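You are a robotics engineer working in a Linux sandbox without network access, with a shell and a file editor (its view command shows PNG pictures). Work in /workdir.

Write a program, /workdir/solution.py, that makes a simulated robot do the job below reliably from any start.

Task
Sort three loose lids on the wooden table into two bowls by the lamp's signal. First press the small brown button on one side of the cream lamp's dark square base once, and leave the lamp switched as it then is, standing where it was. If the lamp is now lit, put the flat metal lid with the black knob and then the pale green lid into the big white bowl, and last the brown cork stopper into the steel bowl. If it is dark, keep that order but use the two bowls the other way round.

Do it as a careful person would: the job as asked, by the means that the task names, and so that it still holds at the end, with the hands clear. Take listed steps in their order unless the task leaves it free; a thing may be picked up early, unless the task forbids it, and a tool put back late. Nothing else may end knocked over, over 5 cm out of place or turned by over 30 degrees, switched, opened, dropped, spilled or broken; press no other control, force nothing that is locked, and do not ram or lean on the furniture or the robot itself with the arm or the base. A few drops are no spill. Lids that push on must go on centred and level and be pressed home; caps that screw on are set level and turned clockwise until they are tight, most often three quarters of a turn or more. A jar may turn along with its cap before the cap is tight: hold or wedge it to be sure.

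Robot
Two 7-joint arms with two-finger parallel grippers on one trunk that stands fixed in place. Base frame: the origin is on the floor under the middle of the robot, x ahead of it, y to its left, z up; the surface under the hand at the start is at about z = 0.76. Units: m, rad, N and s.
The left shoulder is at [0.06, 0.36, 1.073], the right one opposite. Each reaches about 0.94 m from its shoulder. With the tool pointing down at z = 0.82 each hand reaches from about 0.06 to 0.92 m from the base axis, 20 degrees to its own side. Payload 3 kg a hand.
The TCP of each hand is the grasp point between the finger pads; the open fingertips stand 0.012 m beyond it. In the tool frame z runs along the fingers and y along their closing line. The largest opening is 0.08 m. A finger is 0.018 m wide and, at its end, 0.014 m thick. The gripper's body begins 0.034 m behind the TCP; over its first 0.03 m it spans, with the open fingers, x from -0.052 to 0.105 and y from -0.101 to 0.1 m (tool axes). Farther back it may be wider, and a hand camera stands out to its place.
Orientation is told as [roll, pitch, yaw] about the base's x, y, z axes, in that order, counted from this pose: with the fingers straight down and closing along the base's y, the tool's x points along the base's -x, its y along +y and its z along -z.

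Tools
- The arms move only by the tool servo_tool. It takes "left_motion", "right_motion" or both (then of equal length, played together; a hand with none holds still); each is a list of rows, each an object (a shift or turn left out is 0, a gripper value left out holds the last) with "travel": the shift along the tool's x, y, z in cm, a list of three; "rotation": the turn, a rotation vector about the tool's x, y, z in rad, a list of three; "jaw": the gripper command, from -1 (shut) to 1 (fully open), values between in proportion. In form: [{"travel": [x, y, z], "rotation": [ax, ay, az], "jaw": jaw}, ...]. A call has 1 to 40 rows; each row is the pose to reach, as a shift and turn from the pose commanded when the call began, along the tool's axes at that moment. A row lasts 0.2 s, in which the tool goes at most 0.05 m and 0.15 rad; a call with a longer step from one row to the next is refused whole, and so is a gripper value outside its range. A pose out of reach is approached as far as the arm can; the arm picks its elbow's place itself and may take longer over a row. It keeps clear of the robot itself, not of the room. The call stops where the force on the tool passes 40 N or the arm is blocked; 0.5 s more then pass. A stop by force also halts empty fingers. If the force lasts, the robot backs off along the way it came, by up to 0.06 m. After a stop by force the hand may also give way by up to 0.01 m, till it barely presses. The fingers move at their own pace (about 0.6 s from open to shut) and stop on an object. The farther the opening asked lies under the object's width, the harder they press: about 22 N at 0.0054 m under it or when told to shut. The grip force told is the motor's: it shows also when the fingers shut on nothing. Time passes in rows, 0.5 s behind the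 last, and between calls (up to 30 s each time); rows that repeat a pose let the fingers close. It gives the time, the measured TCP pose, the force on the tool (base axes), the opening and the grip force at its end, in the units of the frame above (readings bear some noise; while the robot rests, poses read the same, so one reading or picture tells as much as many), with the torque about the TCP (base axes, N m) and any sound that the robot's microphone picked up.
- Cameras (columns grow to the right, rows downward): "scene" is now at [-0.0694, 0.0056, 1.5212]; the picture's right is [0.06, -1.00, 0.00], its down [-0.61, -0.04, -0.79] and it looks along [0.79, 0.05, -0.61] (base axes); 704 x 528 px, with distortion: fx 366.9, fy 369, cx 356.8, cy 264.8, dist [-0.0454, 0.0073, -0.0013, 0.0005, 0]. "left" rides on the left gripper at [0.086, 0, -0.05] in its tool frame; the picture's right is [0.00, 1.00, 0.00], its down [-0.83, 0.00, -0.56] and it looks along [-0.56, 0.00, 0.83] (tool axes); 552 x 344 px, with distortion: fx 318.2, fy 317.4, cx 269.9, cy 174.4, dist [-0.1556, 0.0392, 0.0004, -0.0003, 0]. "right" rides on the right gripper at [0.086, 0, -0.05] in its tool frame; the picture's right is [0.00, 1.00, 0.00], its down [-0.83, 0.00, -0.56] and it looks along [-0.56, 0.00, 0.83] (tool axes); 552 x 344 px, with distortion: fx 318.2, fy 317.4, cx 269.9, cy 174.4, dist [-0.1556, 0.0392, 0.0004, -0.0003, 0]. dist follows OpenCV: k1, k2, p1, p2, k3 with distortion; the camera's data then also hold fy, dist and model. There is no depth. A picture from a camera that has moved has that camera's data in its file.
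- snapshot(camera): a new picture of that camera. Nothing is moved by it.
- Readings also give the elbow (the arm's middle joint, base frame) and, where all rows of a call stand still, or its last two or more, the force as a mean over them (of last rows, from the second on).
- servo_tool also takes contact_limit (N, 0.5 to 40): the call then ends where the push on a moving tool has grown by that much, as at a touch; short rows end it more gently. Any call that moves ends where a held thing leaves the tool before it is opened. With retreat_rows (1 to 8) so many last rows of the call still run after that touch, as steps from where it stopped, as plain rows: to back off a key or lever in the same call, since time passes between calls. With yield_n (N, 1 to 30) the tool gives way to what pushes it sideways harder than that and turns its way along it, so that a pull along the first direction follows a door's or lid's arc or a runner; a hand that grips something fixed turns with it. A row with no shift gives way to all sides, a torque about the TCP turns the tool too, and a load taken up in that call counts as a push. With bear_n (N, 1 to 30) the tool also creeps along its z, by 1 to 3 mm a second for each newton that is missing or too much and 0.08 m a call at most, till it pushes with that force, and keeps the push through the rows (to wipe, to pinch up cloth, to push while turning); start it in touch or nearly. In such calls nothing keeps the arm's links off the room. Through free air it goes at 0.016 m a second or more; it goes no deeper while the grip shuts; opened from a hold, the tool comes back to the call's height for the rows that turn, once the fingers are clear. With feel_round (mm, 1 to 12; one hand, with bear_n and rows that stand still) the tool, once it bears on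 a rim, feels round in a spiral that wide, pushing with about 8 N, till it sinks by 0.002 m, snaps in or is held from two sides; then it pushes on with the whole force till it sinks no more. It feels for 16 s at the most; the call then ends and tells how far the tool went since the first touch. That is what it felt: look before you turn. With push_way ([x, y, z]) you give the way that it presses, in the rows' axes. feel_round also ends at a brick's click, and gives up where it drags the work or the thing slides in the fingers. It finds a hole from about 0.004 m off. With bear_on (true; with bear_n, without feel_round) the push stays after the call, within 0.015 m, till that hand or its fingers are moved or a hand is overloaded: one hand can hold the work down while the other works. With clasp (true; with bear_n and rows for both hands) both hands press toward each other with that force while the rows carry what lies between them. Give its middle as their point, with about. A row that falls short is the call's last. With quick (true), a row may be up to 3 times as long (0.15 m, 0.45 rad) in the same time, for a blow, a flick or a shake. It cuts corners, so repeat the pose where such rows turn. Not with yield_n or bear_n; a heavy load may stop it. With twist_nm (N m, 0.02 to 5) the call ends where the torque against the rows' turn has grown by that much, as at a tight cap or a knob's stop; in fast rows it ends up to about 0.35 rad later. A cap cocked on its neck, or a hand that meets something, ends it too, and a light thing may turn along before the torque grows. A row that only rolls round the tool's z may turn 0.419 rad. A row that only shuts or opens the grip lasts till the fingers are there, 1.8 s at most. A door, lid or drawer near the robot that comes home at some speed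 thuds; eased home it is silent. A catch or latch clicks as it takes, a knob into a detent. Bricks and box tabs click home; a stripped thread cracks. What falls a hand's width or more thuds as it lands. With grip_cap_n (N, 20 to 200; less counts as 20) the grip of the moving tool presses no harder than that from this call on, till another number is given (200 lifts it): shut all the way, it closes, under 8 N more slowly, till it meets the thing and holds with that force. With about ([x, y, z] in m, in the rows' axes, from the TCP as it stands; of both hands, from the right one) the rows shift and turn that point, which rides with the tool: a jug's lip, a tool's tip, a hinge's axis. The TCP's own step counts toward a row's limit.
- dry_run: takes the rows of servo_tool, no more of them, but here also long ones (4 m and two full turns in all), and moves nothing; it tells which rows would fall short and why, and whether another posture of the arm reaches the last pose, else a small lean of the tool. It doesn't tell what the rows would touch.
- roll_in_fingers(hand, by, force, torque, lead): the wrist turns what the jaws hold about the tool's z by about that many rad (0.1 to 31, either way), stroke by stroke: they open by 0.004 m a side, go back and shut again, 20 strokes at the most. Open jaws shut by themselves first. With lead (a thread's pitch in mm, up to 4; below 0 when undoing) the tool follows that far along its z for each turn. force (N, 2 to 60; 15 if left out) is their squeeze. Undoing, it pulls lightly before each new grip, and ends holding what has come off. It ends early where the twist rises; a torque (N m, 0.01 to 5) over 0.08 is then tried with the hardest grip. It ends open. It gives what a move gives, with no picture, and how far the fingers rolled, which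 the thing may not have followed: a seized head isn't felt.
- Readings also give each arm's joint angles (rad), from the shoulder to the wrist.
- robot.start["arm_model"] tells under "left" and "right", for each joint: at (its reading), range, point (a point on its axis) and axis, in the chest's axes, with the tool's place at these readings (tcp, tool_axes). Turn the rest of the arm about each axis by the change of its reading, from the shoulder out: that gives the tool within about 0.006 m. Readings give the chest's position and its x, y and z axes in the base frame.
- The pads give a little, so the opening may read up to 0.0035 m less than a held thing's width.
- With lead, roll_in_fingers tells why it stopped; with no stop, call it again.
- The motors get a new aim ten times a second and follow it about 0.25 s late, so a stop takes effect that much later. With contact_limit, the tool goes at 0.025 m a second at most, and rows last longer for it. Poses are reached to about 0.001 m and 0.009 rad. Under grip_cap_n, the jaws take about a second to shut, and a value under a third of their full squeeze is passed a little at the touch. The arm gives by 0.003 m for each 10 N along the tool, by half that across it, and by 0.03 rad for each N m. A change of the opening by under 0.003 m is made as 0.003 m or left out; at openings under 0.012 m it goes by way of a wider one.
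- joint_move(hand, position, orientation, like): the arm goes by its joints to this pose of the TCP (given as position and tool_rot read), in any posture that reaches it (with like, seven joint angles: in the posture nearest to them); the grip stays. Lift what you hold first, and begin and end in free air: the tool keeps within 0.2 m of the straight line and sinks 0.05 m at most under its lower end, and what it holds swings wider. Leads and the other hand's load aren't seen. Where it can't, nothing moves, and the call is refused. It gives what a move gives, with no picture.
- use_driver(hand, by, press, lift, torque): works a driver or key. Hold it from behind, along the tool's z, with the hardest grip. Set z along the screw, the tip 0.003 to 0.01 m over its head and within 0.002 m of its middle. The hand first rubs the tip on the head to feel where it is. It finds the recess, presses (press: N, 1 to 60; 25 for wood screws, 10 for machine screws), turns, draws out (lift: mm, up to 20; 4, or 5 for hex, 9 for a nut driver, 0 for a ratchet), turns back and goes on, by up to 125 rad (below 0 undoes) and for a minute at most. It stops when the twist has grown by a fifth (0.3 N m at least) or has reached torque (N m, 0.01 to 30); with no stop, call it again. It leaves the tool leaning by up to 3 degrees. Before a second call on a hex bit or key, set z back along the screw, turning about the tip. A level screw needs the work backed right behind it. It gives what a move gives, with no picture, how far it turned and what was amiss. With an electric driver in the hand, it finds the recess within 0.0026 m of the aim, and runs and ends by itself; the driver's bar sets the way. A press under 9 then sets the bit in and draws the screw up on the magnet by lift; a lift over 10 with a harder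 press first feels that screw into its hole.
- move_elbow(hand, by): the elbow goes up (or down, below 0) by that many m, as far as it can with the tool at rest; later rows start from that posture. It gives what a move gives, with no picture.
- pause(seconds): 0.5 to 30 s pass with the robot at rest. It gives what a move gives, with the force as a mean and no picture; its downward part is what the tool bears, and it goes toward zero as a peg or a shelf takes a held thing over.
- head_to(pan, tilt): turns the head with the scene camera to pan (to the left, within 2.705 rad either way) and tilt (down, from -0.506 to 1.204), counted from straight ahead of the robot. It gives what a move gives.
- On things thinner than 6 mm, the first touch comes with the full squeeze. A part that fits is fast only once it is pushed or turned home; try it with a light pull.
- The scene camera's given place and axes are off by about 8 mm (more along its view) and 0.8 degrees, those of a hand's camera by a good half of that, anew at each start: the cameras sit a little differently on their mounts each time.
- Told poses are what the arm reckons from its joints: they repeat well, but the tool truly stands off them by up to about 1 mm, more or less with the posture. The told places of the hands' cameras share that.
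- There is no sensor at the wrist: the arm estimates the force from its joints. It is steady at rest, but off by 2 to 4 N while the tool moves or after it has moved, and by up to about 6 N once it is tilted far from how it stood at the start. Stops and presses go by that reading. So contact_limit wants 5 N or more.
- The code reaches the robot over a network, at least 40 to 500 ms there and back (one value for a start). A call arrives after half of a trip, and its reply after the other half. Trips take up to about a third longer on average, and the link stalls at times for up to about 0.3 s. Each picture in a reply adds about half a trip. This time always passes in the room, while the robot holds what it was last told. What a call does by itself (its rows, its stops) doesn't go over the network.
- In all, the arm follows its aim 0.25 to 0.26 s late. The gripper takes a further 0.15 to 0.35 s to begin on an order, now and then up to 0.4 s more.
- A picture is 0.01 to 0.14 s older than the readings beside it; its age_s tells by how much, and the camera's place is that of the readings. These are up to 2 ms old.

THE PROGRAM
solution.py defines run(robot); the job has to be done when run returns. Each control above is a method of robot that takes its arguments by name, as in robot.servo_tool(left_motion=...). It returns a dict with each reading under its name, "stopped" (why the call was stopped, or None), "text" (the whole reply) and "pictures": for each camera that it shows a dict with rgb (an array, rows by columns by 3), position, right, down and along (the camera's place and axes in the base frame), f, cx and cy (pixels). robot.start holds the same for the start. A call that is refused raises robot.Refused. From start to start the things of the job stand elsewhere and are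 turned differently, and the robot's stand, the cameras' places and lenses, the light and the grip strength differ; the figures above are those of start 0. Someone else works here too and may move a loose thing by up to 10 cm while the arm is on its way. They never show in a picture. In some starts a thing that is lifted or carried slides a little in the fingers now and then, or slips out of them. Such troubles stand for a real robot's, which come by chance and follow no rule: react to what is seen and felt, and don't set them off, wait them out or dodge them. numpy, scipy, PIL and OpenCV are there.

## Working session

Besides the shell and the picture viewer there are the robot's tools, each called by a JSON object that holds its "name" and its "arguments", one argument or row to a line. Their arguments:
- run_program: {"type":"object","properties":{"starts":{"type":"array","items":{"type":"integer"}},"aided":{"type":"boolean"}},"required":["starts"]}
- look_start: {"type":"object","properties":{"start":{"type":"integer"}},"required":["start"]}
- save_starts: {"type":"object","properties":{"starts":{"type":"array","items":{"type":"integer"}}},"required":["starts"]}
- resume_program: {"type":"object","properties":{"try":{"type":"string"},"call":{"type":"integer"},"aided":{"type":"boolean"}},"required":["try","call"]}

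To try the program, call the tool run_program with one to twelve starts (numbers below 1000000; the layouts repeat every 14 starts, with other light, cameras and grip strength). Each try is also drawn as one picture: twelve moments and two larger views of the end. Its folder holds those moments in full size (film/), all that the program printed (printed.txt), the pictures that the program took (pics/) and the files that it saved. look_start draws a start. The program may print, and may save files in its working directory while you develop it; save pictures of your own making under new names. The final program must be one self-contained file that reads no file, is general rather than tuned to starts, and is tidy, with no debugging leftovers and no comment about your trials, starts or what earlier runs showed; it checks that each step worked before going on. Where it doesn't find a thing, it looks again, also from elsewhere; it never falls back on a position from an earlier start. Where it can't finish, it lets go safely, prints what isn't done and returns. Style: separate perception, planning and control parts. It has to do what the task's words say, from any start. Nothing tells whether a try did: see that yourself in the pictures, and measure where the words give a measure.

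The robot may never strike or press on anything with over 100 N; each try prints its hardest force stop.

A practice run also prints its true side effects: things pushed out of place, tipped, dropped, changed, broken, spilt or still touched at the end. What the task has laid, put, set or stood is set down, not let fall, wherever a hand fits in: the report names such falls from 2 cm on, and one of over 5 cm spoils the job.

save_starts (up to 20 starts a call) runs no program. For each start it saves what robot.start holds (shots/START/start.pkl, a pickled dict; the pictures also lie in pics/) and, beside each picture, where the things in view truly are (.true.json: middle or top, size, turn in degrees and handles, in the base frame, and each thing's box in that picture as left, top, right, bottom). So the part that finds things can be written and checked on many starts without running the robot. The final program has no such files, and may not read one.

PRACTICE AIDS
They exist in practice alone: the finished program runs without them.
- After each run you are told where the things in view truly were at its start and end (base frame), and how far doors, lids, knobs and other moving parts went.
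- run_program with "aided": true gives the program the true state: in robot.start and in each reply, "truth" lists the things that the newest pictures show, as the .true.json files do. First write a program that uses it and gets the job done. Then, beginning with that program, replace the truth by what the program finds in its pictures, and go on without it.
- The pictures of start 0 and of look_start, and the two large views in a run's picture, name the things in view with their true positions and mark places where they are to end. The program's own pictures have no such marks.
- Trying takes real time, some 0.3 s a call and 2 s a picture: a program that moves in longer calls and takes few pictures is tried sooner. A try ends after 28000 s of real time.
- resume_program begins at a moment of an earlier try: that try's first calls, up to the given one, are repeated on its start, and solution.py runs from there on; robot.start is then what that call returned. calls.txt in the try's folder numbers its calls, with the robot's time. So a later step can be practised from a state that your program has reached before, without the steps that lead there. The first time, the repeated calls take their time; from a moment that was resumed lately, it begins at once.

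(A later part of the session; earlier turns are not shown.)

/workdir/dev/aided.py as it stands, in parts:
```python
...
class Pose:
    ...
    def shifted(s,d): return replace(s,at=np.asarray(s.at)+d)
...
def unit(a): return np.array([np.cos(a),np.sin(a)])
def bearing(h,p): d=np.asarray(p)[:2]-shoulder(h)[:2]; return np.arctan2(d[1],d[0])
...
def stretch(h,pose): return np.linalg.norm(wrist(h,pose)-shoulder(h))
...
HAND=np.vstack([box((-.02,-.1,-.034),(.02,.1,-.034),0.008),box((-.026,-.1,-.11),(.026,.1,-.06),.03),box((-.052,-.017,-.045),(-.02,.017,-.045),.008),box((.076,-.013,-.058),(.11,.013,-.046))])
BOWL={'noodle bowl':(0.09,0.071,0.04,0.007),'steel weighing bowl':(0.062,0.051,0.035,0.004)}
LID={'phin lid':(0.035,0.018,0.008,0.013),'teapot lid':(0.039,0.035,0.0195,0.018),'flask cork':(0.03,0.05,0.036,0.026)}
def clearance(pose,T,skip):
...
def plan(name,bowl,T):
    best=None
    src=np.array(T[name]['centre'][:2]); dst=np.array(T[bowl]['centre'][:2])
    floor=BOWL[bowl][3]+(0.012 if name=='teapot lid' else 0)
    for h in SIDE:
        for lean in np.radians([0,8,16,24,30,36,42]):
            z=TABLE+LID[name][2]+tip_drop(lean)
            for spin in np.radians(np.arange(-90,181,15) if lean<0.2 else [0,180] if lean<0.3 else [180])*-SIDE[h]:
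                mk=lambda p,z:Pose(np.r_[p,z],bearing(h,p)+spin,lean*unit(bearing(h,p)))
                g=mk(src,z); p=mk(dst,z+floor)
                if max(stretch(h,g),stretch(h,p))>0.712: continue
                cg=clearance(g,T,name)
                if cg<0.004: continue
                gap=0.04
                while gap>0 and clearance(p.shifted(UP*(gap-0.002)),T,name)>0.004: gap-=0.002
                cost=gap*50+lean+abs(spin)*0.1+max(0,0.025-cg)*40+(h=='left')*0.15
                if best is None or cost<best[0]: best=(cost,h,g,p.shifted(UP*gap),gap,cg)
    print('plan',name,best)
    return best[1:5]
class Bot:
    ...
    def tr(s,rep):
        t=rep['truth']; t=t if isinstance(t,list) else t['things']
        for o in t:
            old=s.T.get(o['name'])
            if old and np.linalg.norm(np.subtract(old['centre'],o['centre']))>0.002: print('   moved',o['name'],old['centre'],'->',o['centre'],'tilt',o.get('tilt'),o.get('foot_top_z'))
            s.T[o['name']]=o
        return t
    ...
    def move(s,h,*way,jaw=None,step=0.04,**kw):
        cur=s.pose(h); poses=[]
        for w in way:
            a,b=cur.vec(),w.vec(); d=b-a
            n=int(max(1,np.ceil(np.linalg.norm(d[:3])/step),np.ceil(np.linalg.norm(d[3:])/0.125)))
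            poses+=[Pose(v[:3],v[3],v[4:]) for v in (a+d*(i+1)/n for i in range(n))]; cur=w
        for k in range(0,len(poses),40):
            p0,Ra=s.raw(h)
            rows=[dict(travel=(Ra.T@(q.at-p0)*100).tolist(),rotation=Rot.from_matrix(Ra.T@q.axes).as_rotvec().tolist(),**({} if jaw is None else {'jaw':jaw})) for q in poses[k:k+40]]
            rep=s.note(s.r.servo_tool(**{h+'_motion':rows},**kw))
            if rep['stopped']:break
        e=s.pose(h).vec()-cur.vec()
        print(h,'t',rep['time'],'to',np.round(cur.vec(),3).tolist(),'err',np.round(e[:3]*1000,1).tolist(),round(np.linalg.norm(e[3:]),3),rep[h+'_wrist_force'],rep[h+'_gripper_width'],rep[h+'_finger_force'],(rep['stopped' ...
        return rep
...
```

```bash
cd /workdir; cut -c1-260 runs/007_start1/log.txt | tail -n +9; ls -la runs/007_start1; grep -E 'moved|HEARD|RESULT|stopped' runs/007_start0/log.txt | cut -c1-200
```

```text
step [-4.1, 0.3, -0.3] [2.0, -0.7, 1.2]
step [-3.2, 0.1, -0.1] [1.8, -0.7, 1.6]
step [-1.6, 0.1, -0.1] [0.9, -0.8, 1.1]
step [-0.4, 0.1, 0.3] [-1.1, -0.6, 0.4]
   HEARD click
step [1.4, 0.1, 0.2] [-1.8, -0.3, -0.1]
left t 41.8 to [0.617, 0.437, 0.822, 0.175, 0.584, 0.103] err [0.5, 0.0, 0.7] 0.002 [0.8, 0.4, 1.8] 0.0801 0.1 
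left t 47.8 to [0.3, 0.62, 1.1, 0.0, 0.0, 0.0] err [0.4, -1.2, 0.3] 0.007 [1.1, -0.1, 0.8] 0.0801 0.0 
plan phin lid (np.float64(0.949999999999999), 'left', Pose(at=array([ 0.617, -0.014,  0.78 ]), yaw=np.float64(-0.5913097432061806), lean=array([ 0., -0.])), Pose(at=array([0.77 , 0.22 , 0.803]), yaw=np.float64(-0.19468553938394986), lean=array([ 0., -0.])), 0.
left t 54.5 to [0.617, -0.014, 0.96, -0.591, 0.0, -0.0] err [-2.4, -0.5, -0.4] 0.006 [1.6, -0.4, 0.5] 0.0801 0.0 
   moved lime half [0.907, -0.023, 0.774] -> [0.907, 0.023, 0.774] tilt 0 [0.764, 0.784]
   moved lime half [0.907, 0.023, 0.774] -> [0.946, 0.0, 0.774] tilt 0 [0.764, 0.784]
left t 56.8 to [0.617, -0.014, 0.86, -0.591, 0.0, -0.0] err [-0.3, 0.7, 0.0] 0.007 [0.0, -1.2, 1.8] 0.0801 0.1 
   moved lime half [0.946, 0.0, 0.774] -> [0.907, -0.023, 0.774] tilt 0 [0.764, 0.784]
   moved lime half [0.907, -0.023, 0.774] -> [0.907, 0.023, 0.774] tilt 0 [0.764, 0.784]
   moved lime half [0.907, 0.023, 0.774] -> [0.946, 0.0, 0.774] tilt 0 [0.764, 0.784]
left t 59.9 to [0.617, -0.014, 0.8, -0.591, 0.0, -0.0] err [-0.1, -0.3, -0.1] 0.003 [0.5, -0.5, 1.0] 0.0353 0.1 
   moved lime half [0.946, 0.0, 0.774] -> [0.907, -0.023, 0.774] tilt 0 [0.764, 0.784]
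   moved lime half [0.907, -0.023, 0.774] -> [0.907, 0.023, 0.774] tilt 0 [0.764, 0.784]
   moved lime half [0.907, 0.023, 0.774] -> [0.946, 0.0, 0.774] tilt 0 [0.764, 0.784]
left t 62.7 to [0.617, -0.014, 0.78, -0.591, 0.0, -0.0] err [0.0, 0.1, 0.2] 0.003 [0.3, 0.2, 0.7] 0.0353 0.0 
left jaw -1 0.0123 44.0 None
left t 66.7 to [0.617, -0.014, 0.89, -0.591, 0.0, -0.0] err [-0.4, 0.4, -0.5] 0.003 [0.6, -1.1, 0.3] 0.0123 44.0 
   moved phin lid [0.617, -0.014, 0.769] -> [0.617, -0.014, 0.878] tilt 1 [0.869, 0.888]
   moved lime half [0.946, 0.0, 0.774] -> [0.907, -0.023, 0.774] tilt 0 [0.764, 0.784]
   moved lime half [0.907, -0.023, 0.774] -> [0.907, 0.023, 0.774] tilt 0 [0.764, 0.784]
   moved lime half [0.907, 0.023, 0.774] -> [0.946, 0.0, 0.774] tilt 0 [0.764, 0.784]
left t 70.6 to [0.77, 0.22, 0.89, -0.195, 0.0, -0.0] err [0.6, -0.3, 0.2] 0.008 [0.7, -0.8, 0.6] 0.0123 44.0 
   moved phin lid [0.617, -0.014, 0.878] -> [0.771, 0.219, 0.879] tilt 1 [0.869, 0.888]
   moved lime half [0.946, 0.0, 0.774] -> [0.907, 0.023, 0.774] tilt 0 [0.764, 0.784]
   moved lime half [0.907, 0.023, 0.774] -> [0.907, -0.023, 0.774] tilt 0 [0.764, 0.784]
   moved lime half [0.907, -0.023, 0.774] -> [0.946, 0.0, 0.774] tilt 0 [0.764, 0.784]
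   moved bird chilli [1.108, 0.332, 0.768] -> [1.107, 0.346, 0.768] tilt 0 [0.764, 0.773]
left t 73.5 to [0.77, 0.22, 0.823, -0.195, 0.0, -0.0] err [0.2, -0.2, -0.6] 0.006 [0.5, -0.4, -0.1] 0.0123 44.2 
left t 76.4 to [0.77, 0.22, 0.803, -0.195, 0.0, -0.0] err [0.3, 0.6, 0.4] 0.004 [0.4, -0.2, 1.4] 0.0123 43.4 
   moved phin lid [0.771, 0.219, 0.879] -> [0.77, 0.22, 0.792] tilt 1 [0.783, 0.802]
   moved lime half [0.946, 0.0, 0.774] -> [0.907, 0.023, 0.774] tilt 0 [0.764, 0.784]
   moved lime half [0.907, 0.023, 0.774] -> [0.907, -0.023, 0.774] tilt 0 [0.764, 0.784]
   moved lime half [0.907, -0.023, 0.774] -> [0.946, 0.0, 0.774] tilt 0 [0.764, 0.784]
   moved bird chilli [1.107, 0.346, 0.768] -> [1.108, 0.332, 0.768] tilt 0 [0.764, 0.773]
   moved bird chilli [1.108, 0.332, 0.768] -> [1.107, 0.346, 0.768] tilt 0 [0.764, 0.773]
   moved bird chilli [1.107, 0.346, 0.768] -> [1.107, 0.36, 0.768] tilt 0 [0.764, 0.773]
left jaw -0.33 0.0274 0.0 None
left t 80.4 to [0.77, 0.221, 0.854, -0.192, 0.001, -0.003] err [-0.4, -0.2, -1.0] 0.0 [0.8, -0.3, 0.0] 0.0274 0.1 
left t 82.2 to [0.77, 0.221, 0.98, -0.192, 0.001, -0.003] err [0.4, -0.1, 0.4] 0.001 [1.2, 0.4, -0.4] 0.0801 0.1 
   moved phin lid [0.77, 0.22, 0.792] -> [0.77, 0.221, 0.773] tilt 0 [0.764, 0.782]
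   moved lime half [0.946, 0.0, 0.774] -> [0.907, 0.023, 0.774] tilt 0 [0.764, 0.784]
   moved lime half [0.907, 0.023, 0.774] -> [0.907, -0.023, 0.774] tilt 0 [0.764, 0.784]
   moved lime half [0.907, -0.023, 0.774] -> [0.946, 0.0, 0.774] tilt 0 [0.764, 0.784]
   moved bird chilli [1.107, 0.36, 0.768] -> [1.108, 0.332, 0.768] tilt 0 [0.764, 0.773]
left t 87.8 to [0.3, 0.62, 1.1, 0.0, 0.0, 0.0] err [-0.1, 0.1, 1.8] 0.005 [0.5, -1.4, 0.5] 0.0801 0.0 
RESULT phin lid True [0.77, 0.221, 0.773] 0
plan teapot lid (np.float64(0.14999999999999897), 'left', Pose(at=array([ 0.735 , -0.051 ,  0.7915]), yaw=np.float64(-0.5469298249571134), lean=array([ 0., -0.])), Pose(at=array([0.77  , 0.22  , 0.8105]), yaw=np.float64(-0.19468553938394986), lean=array([ 0., 
left t 94.3 to [0.735, -0.051, 0.96, -0.547, 0.0, -0.0] err [-3.7, 7.9, 90.4] 0.007 [0.5, -0.1, -0.1] 0.0801 0.2 
   moved lime half [0.946, 0.0, 0.774] -> [0.907, -0.023, 0.774] tilt 0 [0.764, 0.784]
   moved lime half [0.907, -0.023, 0.774] -> [0.907, 0.023, 0.774] tilt 0 [0.764, 0.784]
   moved lime half [0.907, 0.023, 0.774] -> [0.946, 0.0, 0.774] tilt 0 [0.764, 0.784]
left t 97.3 to [0.735, -0.051, 0.871, -0.547, 0.0, -0.0] err [-1.4, -1.3, 0.1] 0.006 [1.7, -0.8, -0.7] 0.0801 0.1 
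   moved lime half [0.946, 0.0, 0.774] -> [0.907, -0.023, 0.774] tilt 0 [0.764, 0.784]
   moved lime half [0.907, -0.023, 0.774] -> [0.907, 0.023, 0.774] tilt 0 [0.764, 0.784]
   moved lime half [0.907, 0.023, 0.774] -> [0.946, 0.0, 0.774] tilt 0 [0.764, 0.784]
left t 99.8 to [0.735, -0.051, 0.812, -0.547, 0.0, -0.0] err [0.1, 0.0, -0.1] 0.007 [1.0, -1.3, 0.7] 0.04 0.0 
   moved lime half [0.946, 0.0, 0.774] -> [0.907, -0.023, 0.774] tilt 0 [0.764, 0.784]
   moved lime half [0.907, -0.023, 0.774] -> [0.907, 0.023, 0.774] tilt 0 [0.764, 0.784]
   moved lime half [0.907, 0.023, 0.774] -> [0.946, 0.0, 0.774] tilt 0 [0.764, 0.784]
left t 102.5 to [0.735, -0.051, 0.792, -0.547, 0.0, -0.0] err [0.1, 0.4, 0.4] 0.006 [0.4, -0.7, 1.0] 0.04 0.1 
left jaw -1 0.0162 43.5 None
left t 106.6 to [0.735, -0.051, 0.902, -0.547, 0.0, -0.0] err [0.3, -0.6, -0.5] 0.005 [0.2, -0.1, -1.3] 0.0162 43.8 
   moved teapot lid [0.735, -0.051, 0.777] -> [0.736, -0.052, 0.887] tilt 0 [0.869, 0.905]
   moved lime half [0.946, 0.0, 0.774] -> [0.907, -0.023, 0.774] tilt 0 [0.764, 0.784]
   moved lime half [0.907, -0.023, 0.774] -> [0.907, 0.023, 0.774] tilt 0 [0.764, 0.784]
   moved lime half [0.907, 0.023, 0.774] -> [0.946, 0.0, 0.774] tilt 0 [0.764, 0.784]
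left t 110.5 to [0.77, 0.22, 0.902, -0.195, 0.0, -0.0] err [-0.3, -0.3, 0.3] 0.005 [-0.4, -1.2, -0.2] 0.0162 44.1 
   moved teapot lid [0.736, -0.052, 0.887] -> [0.77, 0.22, 0.887] tilt 0 [0.87, 0.905]
   moved lime half [0.946, 0.0, 0.774] -> [0.907, 0.023, 0.774] tilt 0 [0.764, 0.784]
   moved lime half [0.907, 0.023, 0.774] -> [0.907, -0.023, 0.774] tilt 0 [0.764, 0.784]
   moved lime half [0.907, -0.023, 0.774] -> [0.946, 0.0, 0.774] tilt 0 [0.764, 0.784]
   moved bird chilli [1.108, 0.332, 0.768] -> [1.107, 0.346, 0.768] tilt 0 [0.764, 0.773]
left t 113.3 to [0.77, 0.22, 0.83, -0.195, 0.0, -0.0] err [0.5, 0.4, -0.5] 0.005 [0.9, 0.5, 0.9] 0.0162 43.6 
left t 116.6 to [0.77, 0.22, 0.81, -0.195, 0.0, -0.0] err [0.3, 0.3, 3.2] 0.005 [-0.2, -0.4, 1.3] 0.0162 44.0 stopped in row 10 (left hand): the force on the tool changed by as much as was asked; the commanded pose now lies on the row's lin
   moved teapot lid [0.77, 0.22, 0.887] -> [0.77, 0.22, 0.8] tilt 0 [0.782, 0.817]
   moved lime half [0.946, 0.0, 0.774] -> [0.907, 0.023, 0.774] tilt 0 [0.764, 0.784]
   moved lime half [0.907, 0.023, 0.774] -> [0.907, -0.023, 0.774] tilt 0 [0.764, 0.784]
   moved lime half [0.907, -0.023, 0.774] -> [0.946, 0.0, 0.774] tilt 0 [0.764, 0.784]
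   moved bird chilli [1.107, 0.346, 0.768] -> [1.108, 0.332, 0.768] tilt 0 [0.764, 0.773]
   moved bird chilli [1.108, 0.332, 0.768] -> [1.107, 0.346, 0.768] tilt 0 [0.764, 0.773]
   moved bird chilli [1.107, 0.346, 0.768] -> [1.107, 0.36, 0.768] tilt 0 [0.764, 0.773]
left jaw -0.2 0.0322 0.1 None
left t 120.7 to [0.77, 0.22, 0.864, -0.19, 0.0, 0.0] err [-0.6, -0.8, -0.5] 0.002 [1.1, -0.9, 0.5] 0.0322 0.0 
left t 122.3 to [0.77, 0.22, 0.98, -0.19, 0.0, 0.0] err [-0.1, 1.2, 0.0] 0.008 [0.3, -0.4, -1.0] 0.0801 0.0 
   moved lime half [0.946, 0.0, 0.774] -> [0.907, 0.023, 0.774] tilt 0 [0.764, 0.784]
   moved lime half [0.907, 0.023, 0.774] -> [0.907, -0.023, 0.774] tilt 0 [0.764, 0.784]
   moved lime half [0.907, -0.023, 0.774] -> [0.946, 0.0, 0.774] tilt 0 [0.764, 0.784]
   moved bird chilli [1.107, 0.36, 0.768] -> [1.108, 0.332, 0.768] tilt 0 [0.764, 0.773]
left t 128.0 to [0.3, 0.62, 1.1, 0.0, 0.0, 0.0] err [-2.4, -2.7, -0.1] 0.007 [0.5, -0.6, 0.4] 0.0801 0.0 
RESULT teapot lid True [0.77, 0.22, 0.799] 0
plan flask cork (np.float64(0.9424777960769369), 'right', Pose(at=array([ 0.667     , -0.382     ,  0.81099827]), yaw=np.float64(3.1053646891558007), lean=array([ 0.62790625, -0.02275772])), Pose(at=array([ 0.92      , -0.15      ,  0.81499827]), yaw=np.float6
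right t 136.0 to [0.667, -0.382, 0.96, 3.105, 0.628, -0.023] err [0.0, -0.7, -0.5] 0.006 [-1.1, 1.0, -0.3] 0.0801 0.0 
right t 138.2 to [0.667, -0.382, 0.891, 3.105, 0.628, -0.023] err [-0.7, 0.2, -0.3] 0.005 [0.0, 0.4, -0.8] 0.0801 0.0 
   moved lime half [0.946, 0.0, 0.774] -> [0.907, -0.023, 0.774] tilt 0 [0.764, 0.784]
right t 140.6 to [0.667, -0.382, 0.831, 3.105, 0.628, -0.023] err [0.5, 0.7, 0.9] 0.009 [-0.7, 1.2, 0.7] 0.0479 0.1 
right t 143.6 to [0.667, -0.382, 0.811, 3.105, 0.628, -0.023] err [0.2, -0.6, 0.2] 0.005 [0.7, 0.6, 1.5] 0.0479 0.1 
right jaw -1 0.0263 44.0 None
right t 147.7 to [0.667, -0.382, 0.921, 3.105, 0.628, -0.023] err [0.3, 0.5, -0.9] 0.004 [-1.6, -0.7, -0.1] 0.0263 43.8 
   moved flask cork [0.667, -0.382, 0.785] -> [0.667, -0.381, 0.895] tilt 1 [0.87, 0.92]
right t 152.1 to [0.92, -0.15, 0.921, 3.381, 0.61, 0.149] err [-0.7, 0.5, 0.6] 0.005 [0.0, 0.7, -0.4] 0.0263 44.0 
   moved flask cork [0.667, -0.381, 0.895] -> [0.919, -0.149, 0.897] tilt 1 [0.871, 0.922]
   moved lime half [0.907, -0.023, 0.774] -> [0.946, 0.0, 0.774] tilt 0 [0.764, 0.784]
   moved lime half [0.946, 0.0, 0.774] -> [0.907, 0.023, 0.774] tilt 0 [0.764, 0.784]
right t 155.0 to [0.92, -0.15, 0.835, 3.381, 0.61, 0.149] err [-0.1, 0.6, 0.7] 0.007 [-0.7, 0.4, 0.3] 0.0263 44.3 
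right t 158.2 to [0.92, -0.15, 0.815, 3.381, 0.61, 0.149] err [0.1, -0.5, 0.2] 0.007 [-0.1, -0.4, 0.7] 0.0263 44.0 
   moved flask cork [0.919, -0.149, 0.897] -> [0.92, -0.15, 0.789] tilt 1 [0.764, 0.815]
   moved lime half [0.907, 0.023, 0.774] -> [0.907, -0.023, 0.774] tilt 0 [0.764, 0.784]
   moved lime half [0.907, -0.023, 0.774] -> [0.946, 0.0, 0.774] tilt 0 [0.764, 0.784]
   moved lime half [0.946, 0.0, 0.774] -> [0.907, 0.023, 0.774] tilt 0 [0.764, 0.784]
right jaw 0.0 0.0403 0.0 None
right t 162.3 to [0.92, -0.15, 0.865, 3.376, 0.609, 0.148] err [0.3, 0.1, -0.6] 0.007 [0.8, -0.2, 0.1] 0.0403 0.1 
right t 164.0 to [0.92, -0.15, 0.98, 3.376, 0.609, 0.148] err [-0.2, 0.0, 1.0] 0.002 [0.7, 1.2, 1.5] 0.0801 0.1 
   moved lime half [0.907, 0.023, 0.774] -> [0.907, -0.023, 0.774] tilt 0 [0.764, 0.784]
   moved lime half [0.907, -0.023, 0.774] -> [0.946, 0.0, 0.774] tilt 0 [0.764, 0.784]
   moved lime half [0.946, 0.0, 0.774] -> [0.907, 0.023, 0.774] tilt 0 [0.764, 0.784]
right t 171.9 to [0.3, -0.62, 1.1, 0.0, 0.0, 0.0] err [-0.4, -1.3, -1.9] 0.009 [-1.1, 1.1, 1.5] 0.0801 0.0 
RESULT flask cork True [0.92, -0.15, 0.789] 0
total 22652
drwxr-xr-x  4 agent agent     4096 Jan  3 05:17 .
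drwxr-xr-x 10 agent agent     4096 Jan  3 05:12 ..
-rw-r--r--  1 agent agent     1803 Jan  1  1970 calls.txt
drwxr-xr-x  2 agent agent     4096 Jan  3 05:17 film
-rw-r--r--  1 agent agent  1503998 Jan  1  1970 film.png
-rw-r--r--  1 agent agent    12599 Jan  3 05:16 log.txt
drwxr-xr-x  2 agent agent     4096 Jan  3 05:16 pics
-rw-r--r--  1 agent agent        0 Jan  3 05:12 printed.txt
-rw-r--r--  1 agent agent 21637144 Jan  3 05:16 shots.pkl
-rw-r--r--  1 agent agent     8948 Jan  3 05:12 solution.py
   HEARD click
   moved lime half [0.907, -0.077, 0.774] -> [0.907, -0.123, 0.774] tilt 0 [0.764, 0.784]
   moved lime half [0.907, -0.123, 0.774] -> [0.946, -0.1, 0.774] tilt 0 [0.764, 0.784]
   moved lime half [0.946, -0.1, 0.774] -> [0.907, -0.077, 0.774] tilt 0 [0.764, 0.784]
   moved lime half [0.907, -0.077, 0.774] -> [0.907, -0.123, 0.774] tilt 0 [0.764, 0.784]
   moved lime half [0.907, -0.123, 0.774] -> [0.946, -0.1, 0.774] tilt 0 [0.764, 0.784]
   moved lime half [0.946, -0.1, 0.774] -> [0.907, -0.077, 0.774] tilt 0 [0.764, 0.784]
   moved lime half [0.907, -0.077, 0.774] -> [0.907, -0.123, 0.774] tilt 0 [0.764, 0.784]
   moved lime half [0.907, -0.123, 0.774] -> [0.946, -0.1, 0.774] tilt 0 [0.764, 0.784]
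   moved phin lid [0.688, -0.057, 0.769] -> [0.689, -0.057, 0.879] tilt 1 [0.87, 0.889]
   moved lime half [0.946, -0.1, 0.774] -> [0.907, -0.077, 0.774] tilt 0 [0.764, 0.784]
   moved lime half [0.907, -0.077, 0.774] -> [0.907, -0.123, 0.774] tilt 0 [0.764, 0.784]
   moved lime half [0.907, -0.123, 0.774] -> [0.946, -0.1, 0.774] tilt 0 [0.764, 0.784]
   moved phin lid [0.689, -0.057, 0.879] -> [0.737, 0.13, 0.88] tilt 0 [0.871, 0.89]
   moved lime half [0.946, -0.1, 0.774] -> [0.907, -0.077, 0.774] tilt 0 [0.764, 0.784]
   moved lime half [0.907, -0.077, 0.774] -> [0.907, -0.123, 0.774] tilt 0 [0.764, 0.784]
   moved lime half [0.907, -0.123, 0.774] -> [0.946, -0.1, 0.774] tilt 0 [0.764, 0.784]
   moved bird chilli [1.108, 0.232, 0.768] -> [1.107, 0.246, 0.768] tilt 0 [0.764, 0.773]
   moved bird chilli [1.107, 0.246, 0.768] -> [1.107, 0.26, 0.768] tilt 0 [0.764, 0.773]
   moved phin lid [0.737, 0.13, 0.88] -> [0.738, 0.13, 0.792] tilt 1 [0.783, 0.802]
   moved lime half [0.946, -0.1, 0.774] -> [0.907, -0.077, 0.774] tilt 0 [0.764, 0.784]
   moved lime half [0.907, -0.077, 0.774] -> [0.907, -0.123, 0.774] tilt 0 [0.764, 0.784]
   moved lime half [0.907, -0.123, 0.774] -> [0.946, -0.1, 0.774] tilt 0 [0.764, 0.784]
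   moved bird chilli [1.107, 0.26, 0.768] -> [1.108, 0.232, 0.768] tilt 0 [0.764, 0.773]
   moved bird chilli [1.108, 0.232, 0.768] -> [1.107, 0.246, 0.768] tilt 0 [0.764, 0.773]
   moved bird chilli [1.107, 0.246, 0.768] -> [1.107, 0.26, 0.768] tilt 0 [0.764, 0.773]
   moved phin lid [0.738, 0.13, 0.792] -> [0.737, 0.13, 0.773] tilt 0 [0.764, 0.782]
   moved lime half [0.946, -0.1, 0.774] -> [0.907, -0.077, 0.774] tilt 0 [0.764, 0.784]
   moved lime half [0.907, -0.077, 0.774] -> [0.907, -0.123, 0.774] tilt 0 [0.764, 0.784]
   moved lime half [0.907, -0.123, 0.774] -> [0.946, -0.1, 0.774] tilt 0 [0.764, 0.784]
   moved bird chilli [1.107, 0.26, 0.768] -> [1.108, 0.232, 0.768] tilt 0 [0.764, 0.773]
RESULT phin lid True [0.737, 0.13, 0.773] 0
   moved lime half [0.946, -0.1, 0.774] -> [0.907, -0.123, 0.774] tilt 0 [0.764, 0.784]
   moved lime half [0.907, -0.123, 0.774] -> [0.907, -0.077, 0.774] tilt 0 [0.764, 0.784]
   moved lime half [0.907, -0.077, 0.774] -> [0.946, -0.1, 0.774] tilt 0 [0.764, 0.784]
   moved lime half [0.946, -0.1, 0.774] -> [0.907, -0.123, 0.774] tilt 0 [0.764, 0.784]
   moved lime half [0.907, -0.123, 0.774] -> [0.907, -0.077, 0.774] tilt 0 [0.764, 0.784]
   moved lime half [0.907, -0.077, 0.774] -> [0.946, -0.1, 0.774] tilt 0 [0.764, 0.784]
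   moved lime half [0.946, -0.1, 0.774] -> [0.907, -0.123, 0.774] tilt 0 [0.764, 0.784]
   moved lime half [0.907, -0.123, 0.774] -> [0.907, -0.077, 0.774] tilt 0 [0.764, 0.784]
   moved lime half [0.907, -0.077, 0.774] -> [0.946, -0.1, 0.774] tilt 0 [0.764, 0.784]
   moved teapot lid [0.772, -0.156, 0.777] -> [0.771, -0.157, 0.888] tilt 1 [0.87, 0.906]
   moved lime half [0.946, -0.1, 0.774] -> [0.907, -0.123, 0.774] tilt 0 [0.764, 0.784]
   moved lime half [0.907, -0.123, 0.774] -> [0.907, -0.077, 0.774] tilt 0 [0.764, 0.784]
   moved lime half [0.907, -0.077, 0.774] -> [0.946, -0.1, 0.774] tilt 0 [0.764, 0.784]
   moved teapot lid [0.771, -0.157, 0.888] -> [0.738, 0.129, 0.888] tilt 1 [0.87, 0.906]
   moved lime half [0.946, -0.1, 0.774] -> [0.907, -0.077, 0.774] tilt 0 [0.764, 0.784]
   moved lime half [0.907, -0.077, 0.774] -> [0.907, -0.123, 0.774] tilt 0 [0.764, 0.784]
   moved lime half [0.907, -0.123, 0.774] -> [0.946, -0.1, 0.774] tilt 0 [0.764, 0.784]
   moved bird chilli [1.108, 0.232, 0.768] -> [1.107, 0.246, 0.768] tilt 0 [0.764, 0.773]
   moved teapot lid [0.738, 0.129, 0.888] -> [0.739, 0.129, 0.799] tilt 0 [0.782, 0.817]
   moved lime half [0.946, -0.1, 0.774] -> [0.907, -0.077, 0.774] tilt 0 [0.764, 0.784]
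   moved lime half [0.907, -0.077, 0.774] -> [0.907, -0.123, 0.774] tilt 0 [0.764, 0.784]
   moved lime half [0.907, -0.123, 0.774] -> [0.946, -0.1, 0.774] tilt 0 [0.764, 0.784]
   moved bird chilli [1.107, 0.246, 0.768] -> [1.108, 0.232, 0.768] tilt 0 [0.764, 0.773]
   moved bird chilli [1.108, 0.232, 0.768] -> [1.107, 0.246, 0.768] tilt 0 [0.764, 0.773]
   moved bird chilli [1.107, 0.246, 0.768] -> [1.107, 0.26, 0.768] tilt 0 [0.764, 0.773]
   moved lime half [0.946, -0.1, 0.774] -> [0.907, -0.077, 0.774] tilt 0 [0.764, 0.784]
   moved lime half [0.907, -0.077, 0.774] -> [0.907, -0.123, 0.774] tilt 0 [0.764, 0.784]
   moved lime half [0.907, -0.123, 0.774] -> [0.946, -0.1, 0.774] tilt 0 [0.764, 0.784]
   moved bird chilli [1.107, 0.26, 0.768] -> [1.108, 0.232, 0.768] tilt 0 [0.764, 0.773]
   moved lime half [0.946, -0.1, 0.774] -> [0.907, -0.077, 0.774] tilt 0 [0.764, 0.784]
   moved lime half [0.907, -0.077, 0.774] -> [0.907, -0.123, 0.774] tilt 0 [0.764, 0.784]
   moved lime half [0.907, -0.123, 0.774] -> [0.946, -0.1, 0.774] tilt 0 [0.764, 0.784]
RESULT teapot lid True [0.739, 0.128, 0.799] 0
   moved lime half [0.946, -0.1, 0.774] -> [0.907, -0.123, 0.774] tilt 0 [0.764, 0.784]
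   moved lime half [0.907, -0.123, 0.774] -> [0.907, -0.077, 0.774] tilt 0 [0.764, 0.784]
   moved lime half [0.907, -0.077, 0.774] -> [0.946, -0.1, 0.774] tilt 0 [0.764, 0.784]
   moved lime half [0.946, -0.1, 0.774] -> [0.907, -0.123, 0.774] tilt 0 [0.764, 0.784]
   moved lime half [0.907, -0.123, 0.774] -> [0.907, -0.077, 0.774] tilt 0 [0.764, 0.784]
   moved lime half [0.907, -0.077, 0.774] -> [0.946, -0.1, 0.774] tilt 0 [0.764, 0.784]
   moved flask cork [0.67, -0.419, 0.785] -> [0.67, -0.42, 0.895] tilt 0 [0.87, 0.92]
   moved lime half [0.946, -0.1, 0.774] -> [0.907, -0.123, 0.774] tilt 0 [0.764, 0.784]
   moved lime half [0.907, -0.123, 0.774] -> [0.907, -0.077, 0.774] tilt 0 [0.764, 0.784]
   moved lime half [0.907, -0.077, 0.774] -> [0.946, -0.1, 0.774] tilt 0 [0.764, 0.784]
   moved flask cork [0.67, -0.42, 0.895] -> [0.92, -0.25, 0.894] tilt 0 [0.868, 0.919]
   moved lime half [0.946, -0.1, 0.774] -> [0.907, -0.123, 0.774] tilt 0 [0.764, 0.784]
   moved lime half [0.907, -0.123, 0.774] -> [0.946, -0.1, 0.774] tilt 0 [0.764, 0.784]
   moved lime half [0.946, -0.1, 0.774] -> [0.907, -0.077, 0.774] tilt 0 [0.764, 0.784]
   moved flask cork [0.92, -0.25, 0.894] -> [0.921, -0.251, 0.789] tilt 0 [0.764, 0.814]
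   moved lime half [0.907, -0.077, 0.774] -> [0.907, -0.123, 0.774] tilt 0 [0.764, 0.784]
   moved lime half [0.907, -0.123, 0.774] -> [0.946, -0.1, 0.774] tilt 0 [0.764, 0.784]
   moved lime half [0.946, -0.1, 0.774] -> [0.907, -0.077, 0.774] tilt 0 [0.764, 0.784]
   moved lime half [0.907, -0.077, 0.774] -> [0.907, -0.123, 0.774] tilt 0 [0.764, 0.784]
   moved lime half [0.907, -0.123, 0.774] -> [0.946, -0.1, 0.774] tilt 0 [0.764, 0.784]
   moved lime half [0.946, -0.1, 0.774] -> [0.907, -0.077, 0.774] tilt 0 [0.764, 0.784]
   moved lime half [0.907, -0.077, 0.774] -> [0.907, -0.123, 0.774] tilt 0 [0.764, 0.784]
   moved lime half [0.907, -0.123, 0.774] -> [0.946, -0.1, 0.774] tilt 0 [0.764, 0.784]
   moved lime half [0.946, -0.1, 0.774] -> [0.907, -0.077, 0.774] tilt 0 [0.764, 0.784]
RESULT flask cork True [0.921, -0.251, 0.789] 0
```

```bash
cd /workdir; python3 - <<'E'
s=open('dev/aided.py').read()
s=s.replace("            if old and np","            if old and (o['name'] in LID or o['name'] in BOWL or 'lamp' in o['name']) and np")
s=s.replace("        for w in way:\n","        for w in way:\n            while w.at[2]>0.93 and stretch(h,w)>0.70: w=w.shifted(np.r_[-0.005*unit(bearing(h,w.at)),0])\n")
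s=s.replace("(0.09,0.071,0.04,0.007)","(0.09,0.071,0.04,0.004)").replace("(0.035,0.018,0.008,0.013)","(0.035,0.018,0.010,0.013)").replace("(0.012 if name=='teapot lid'","(0.016 if name=='teapot lid'").replace("T,name)>0.004: gap-=0.002","T,name)>0.002: gap-=0.001").replace("gap-0.002","gap-0.001")
open('dev/aided.py','w').write(s)
E
cp dev/aided.py solution.py
```

```text
(no output)
```

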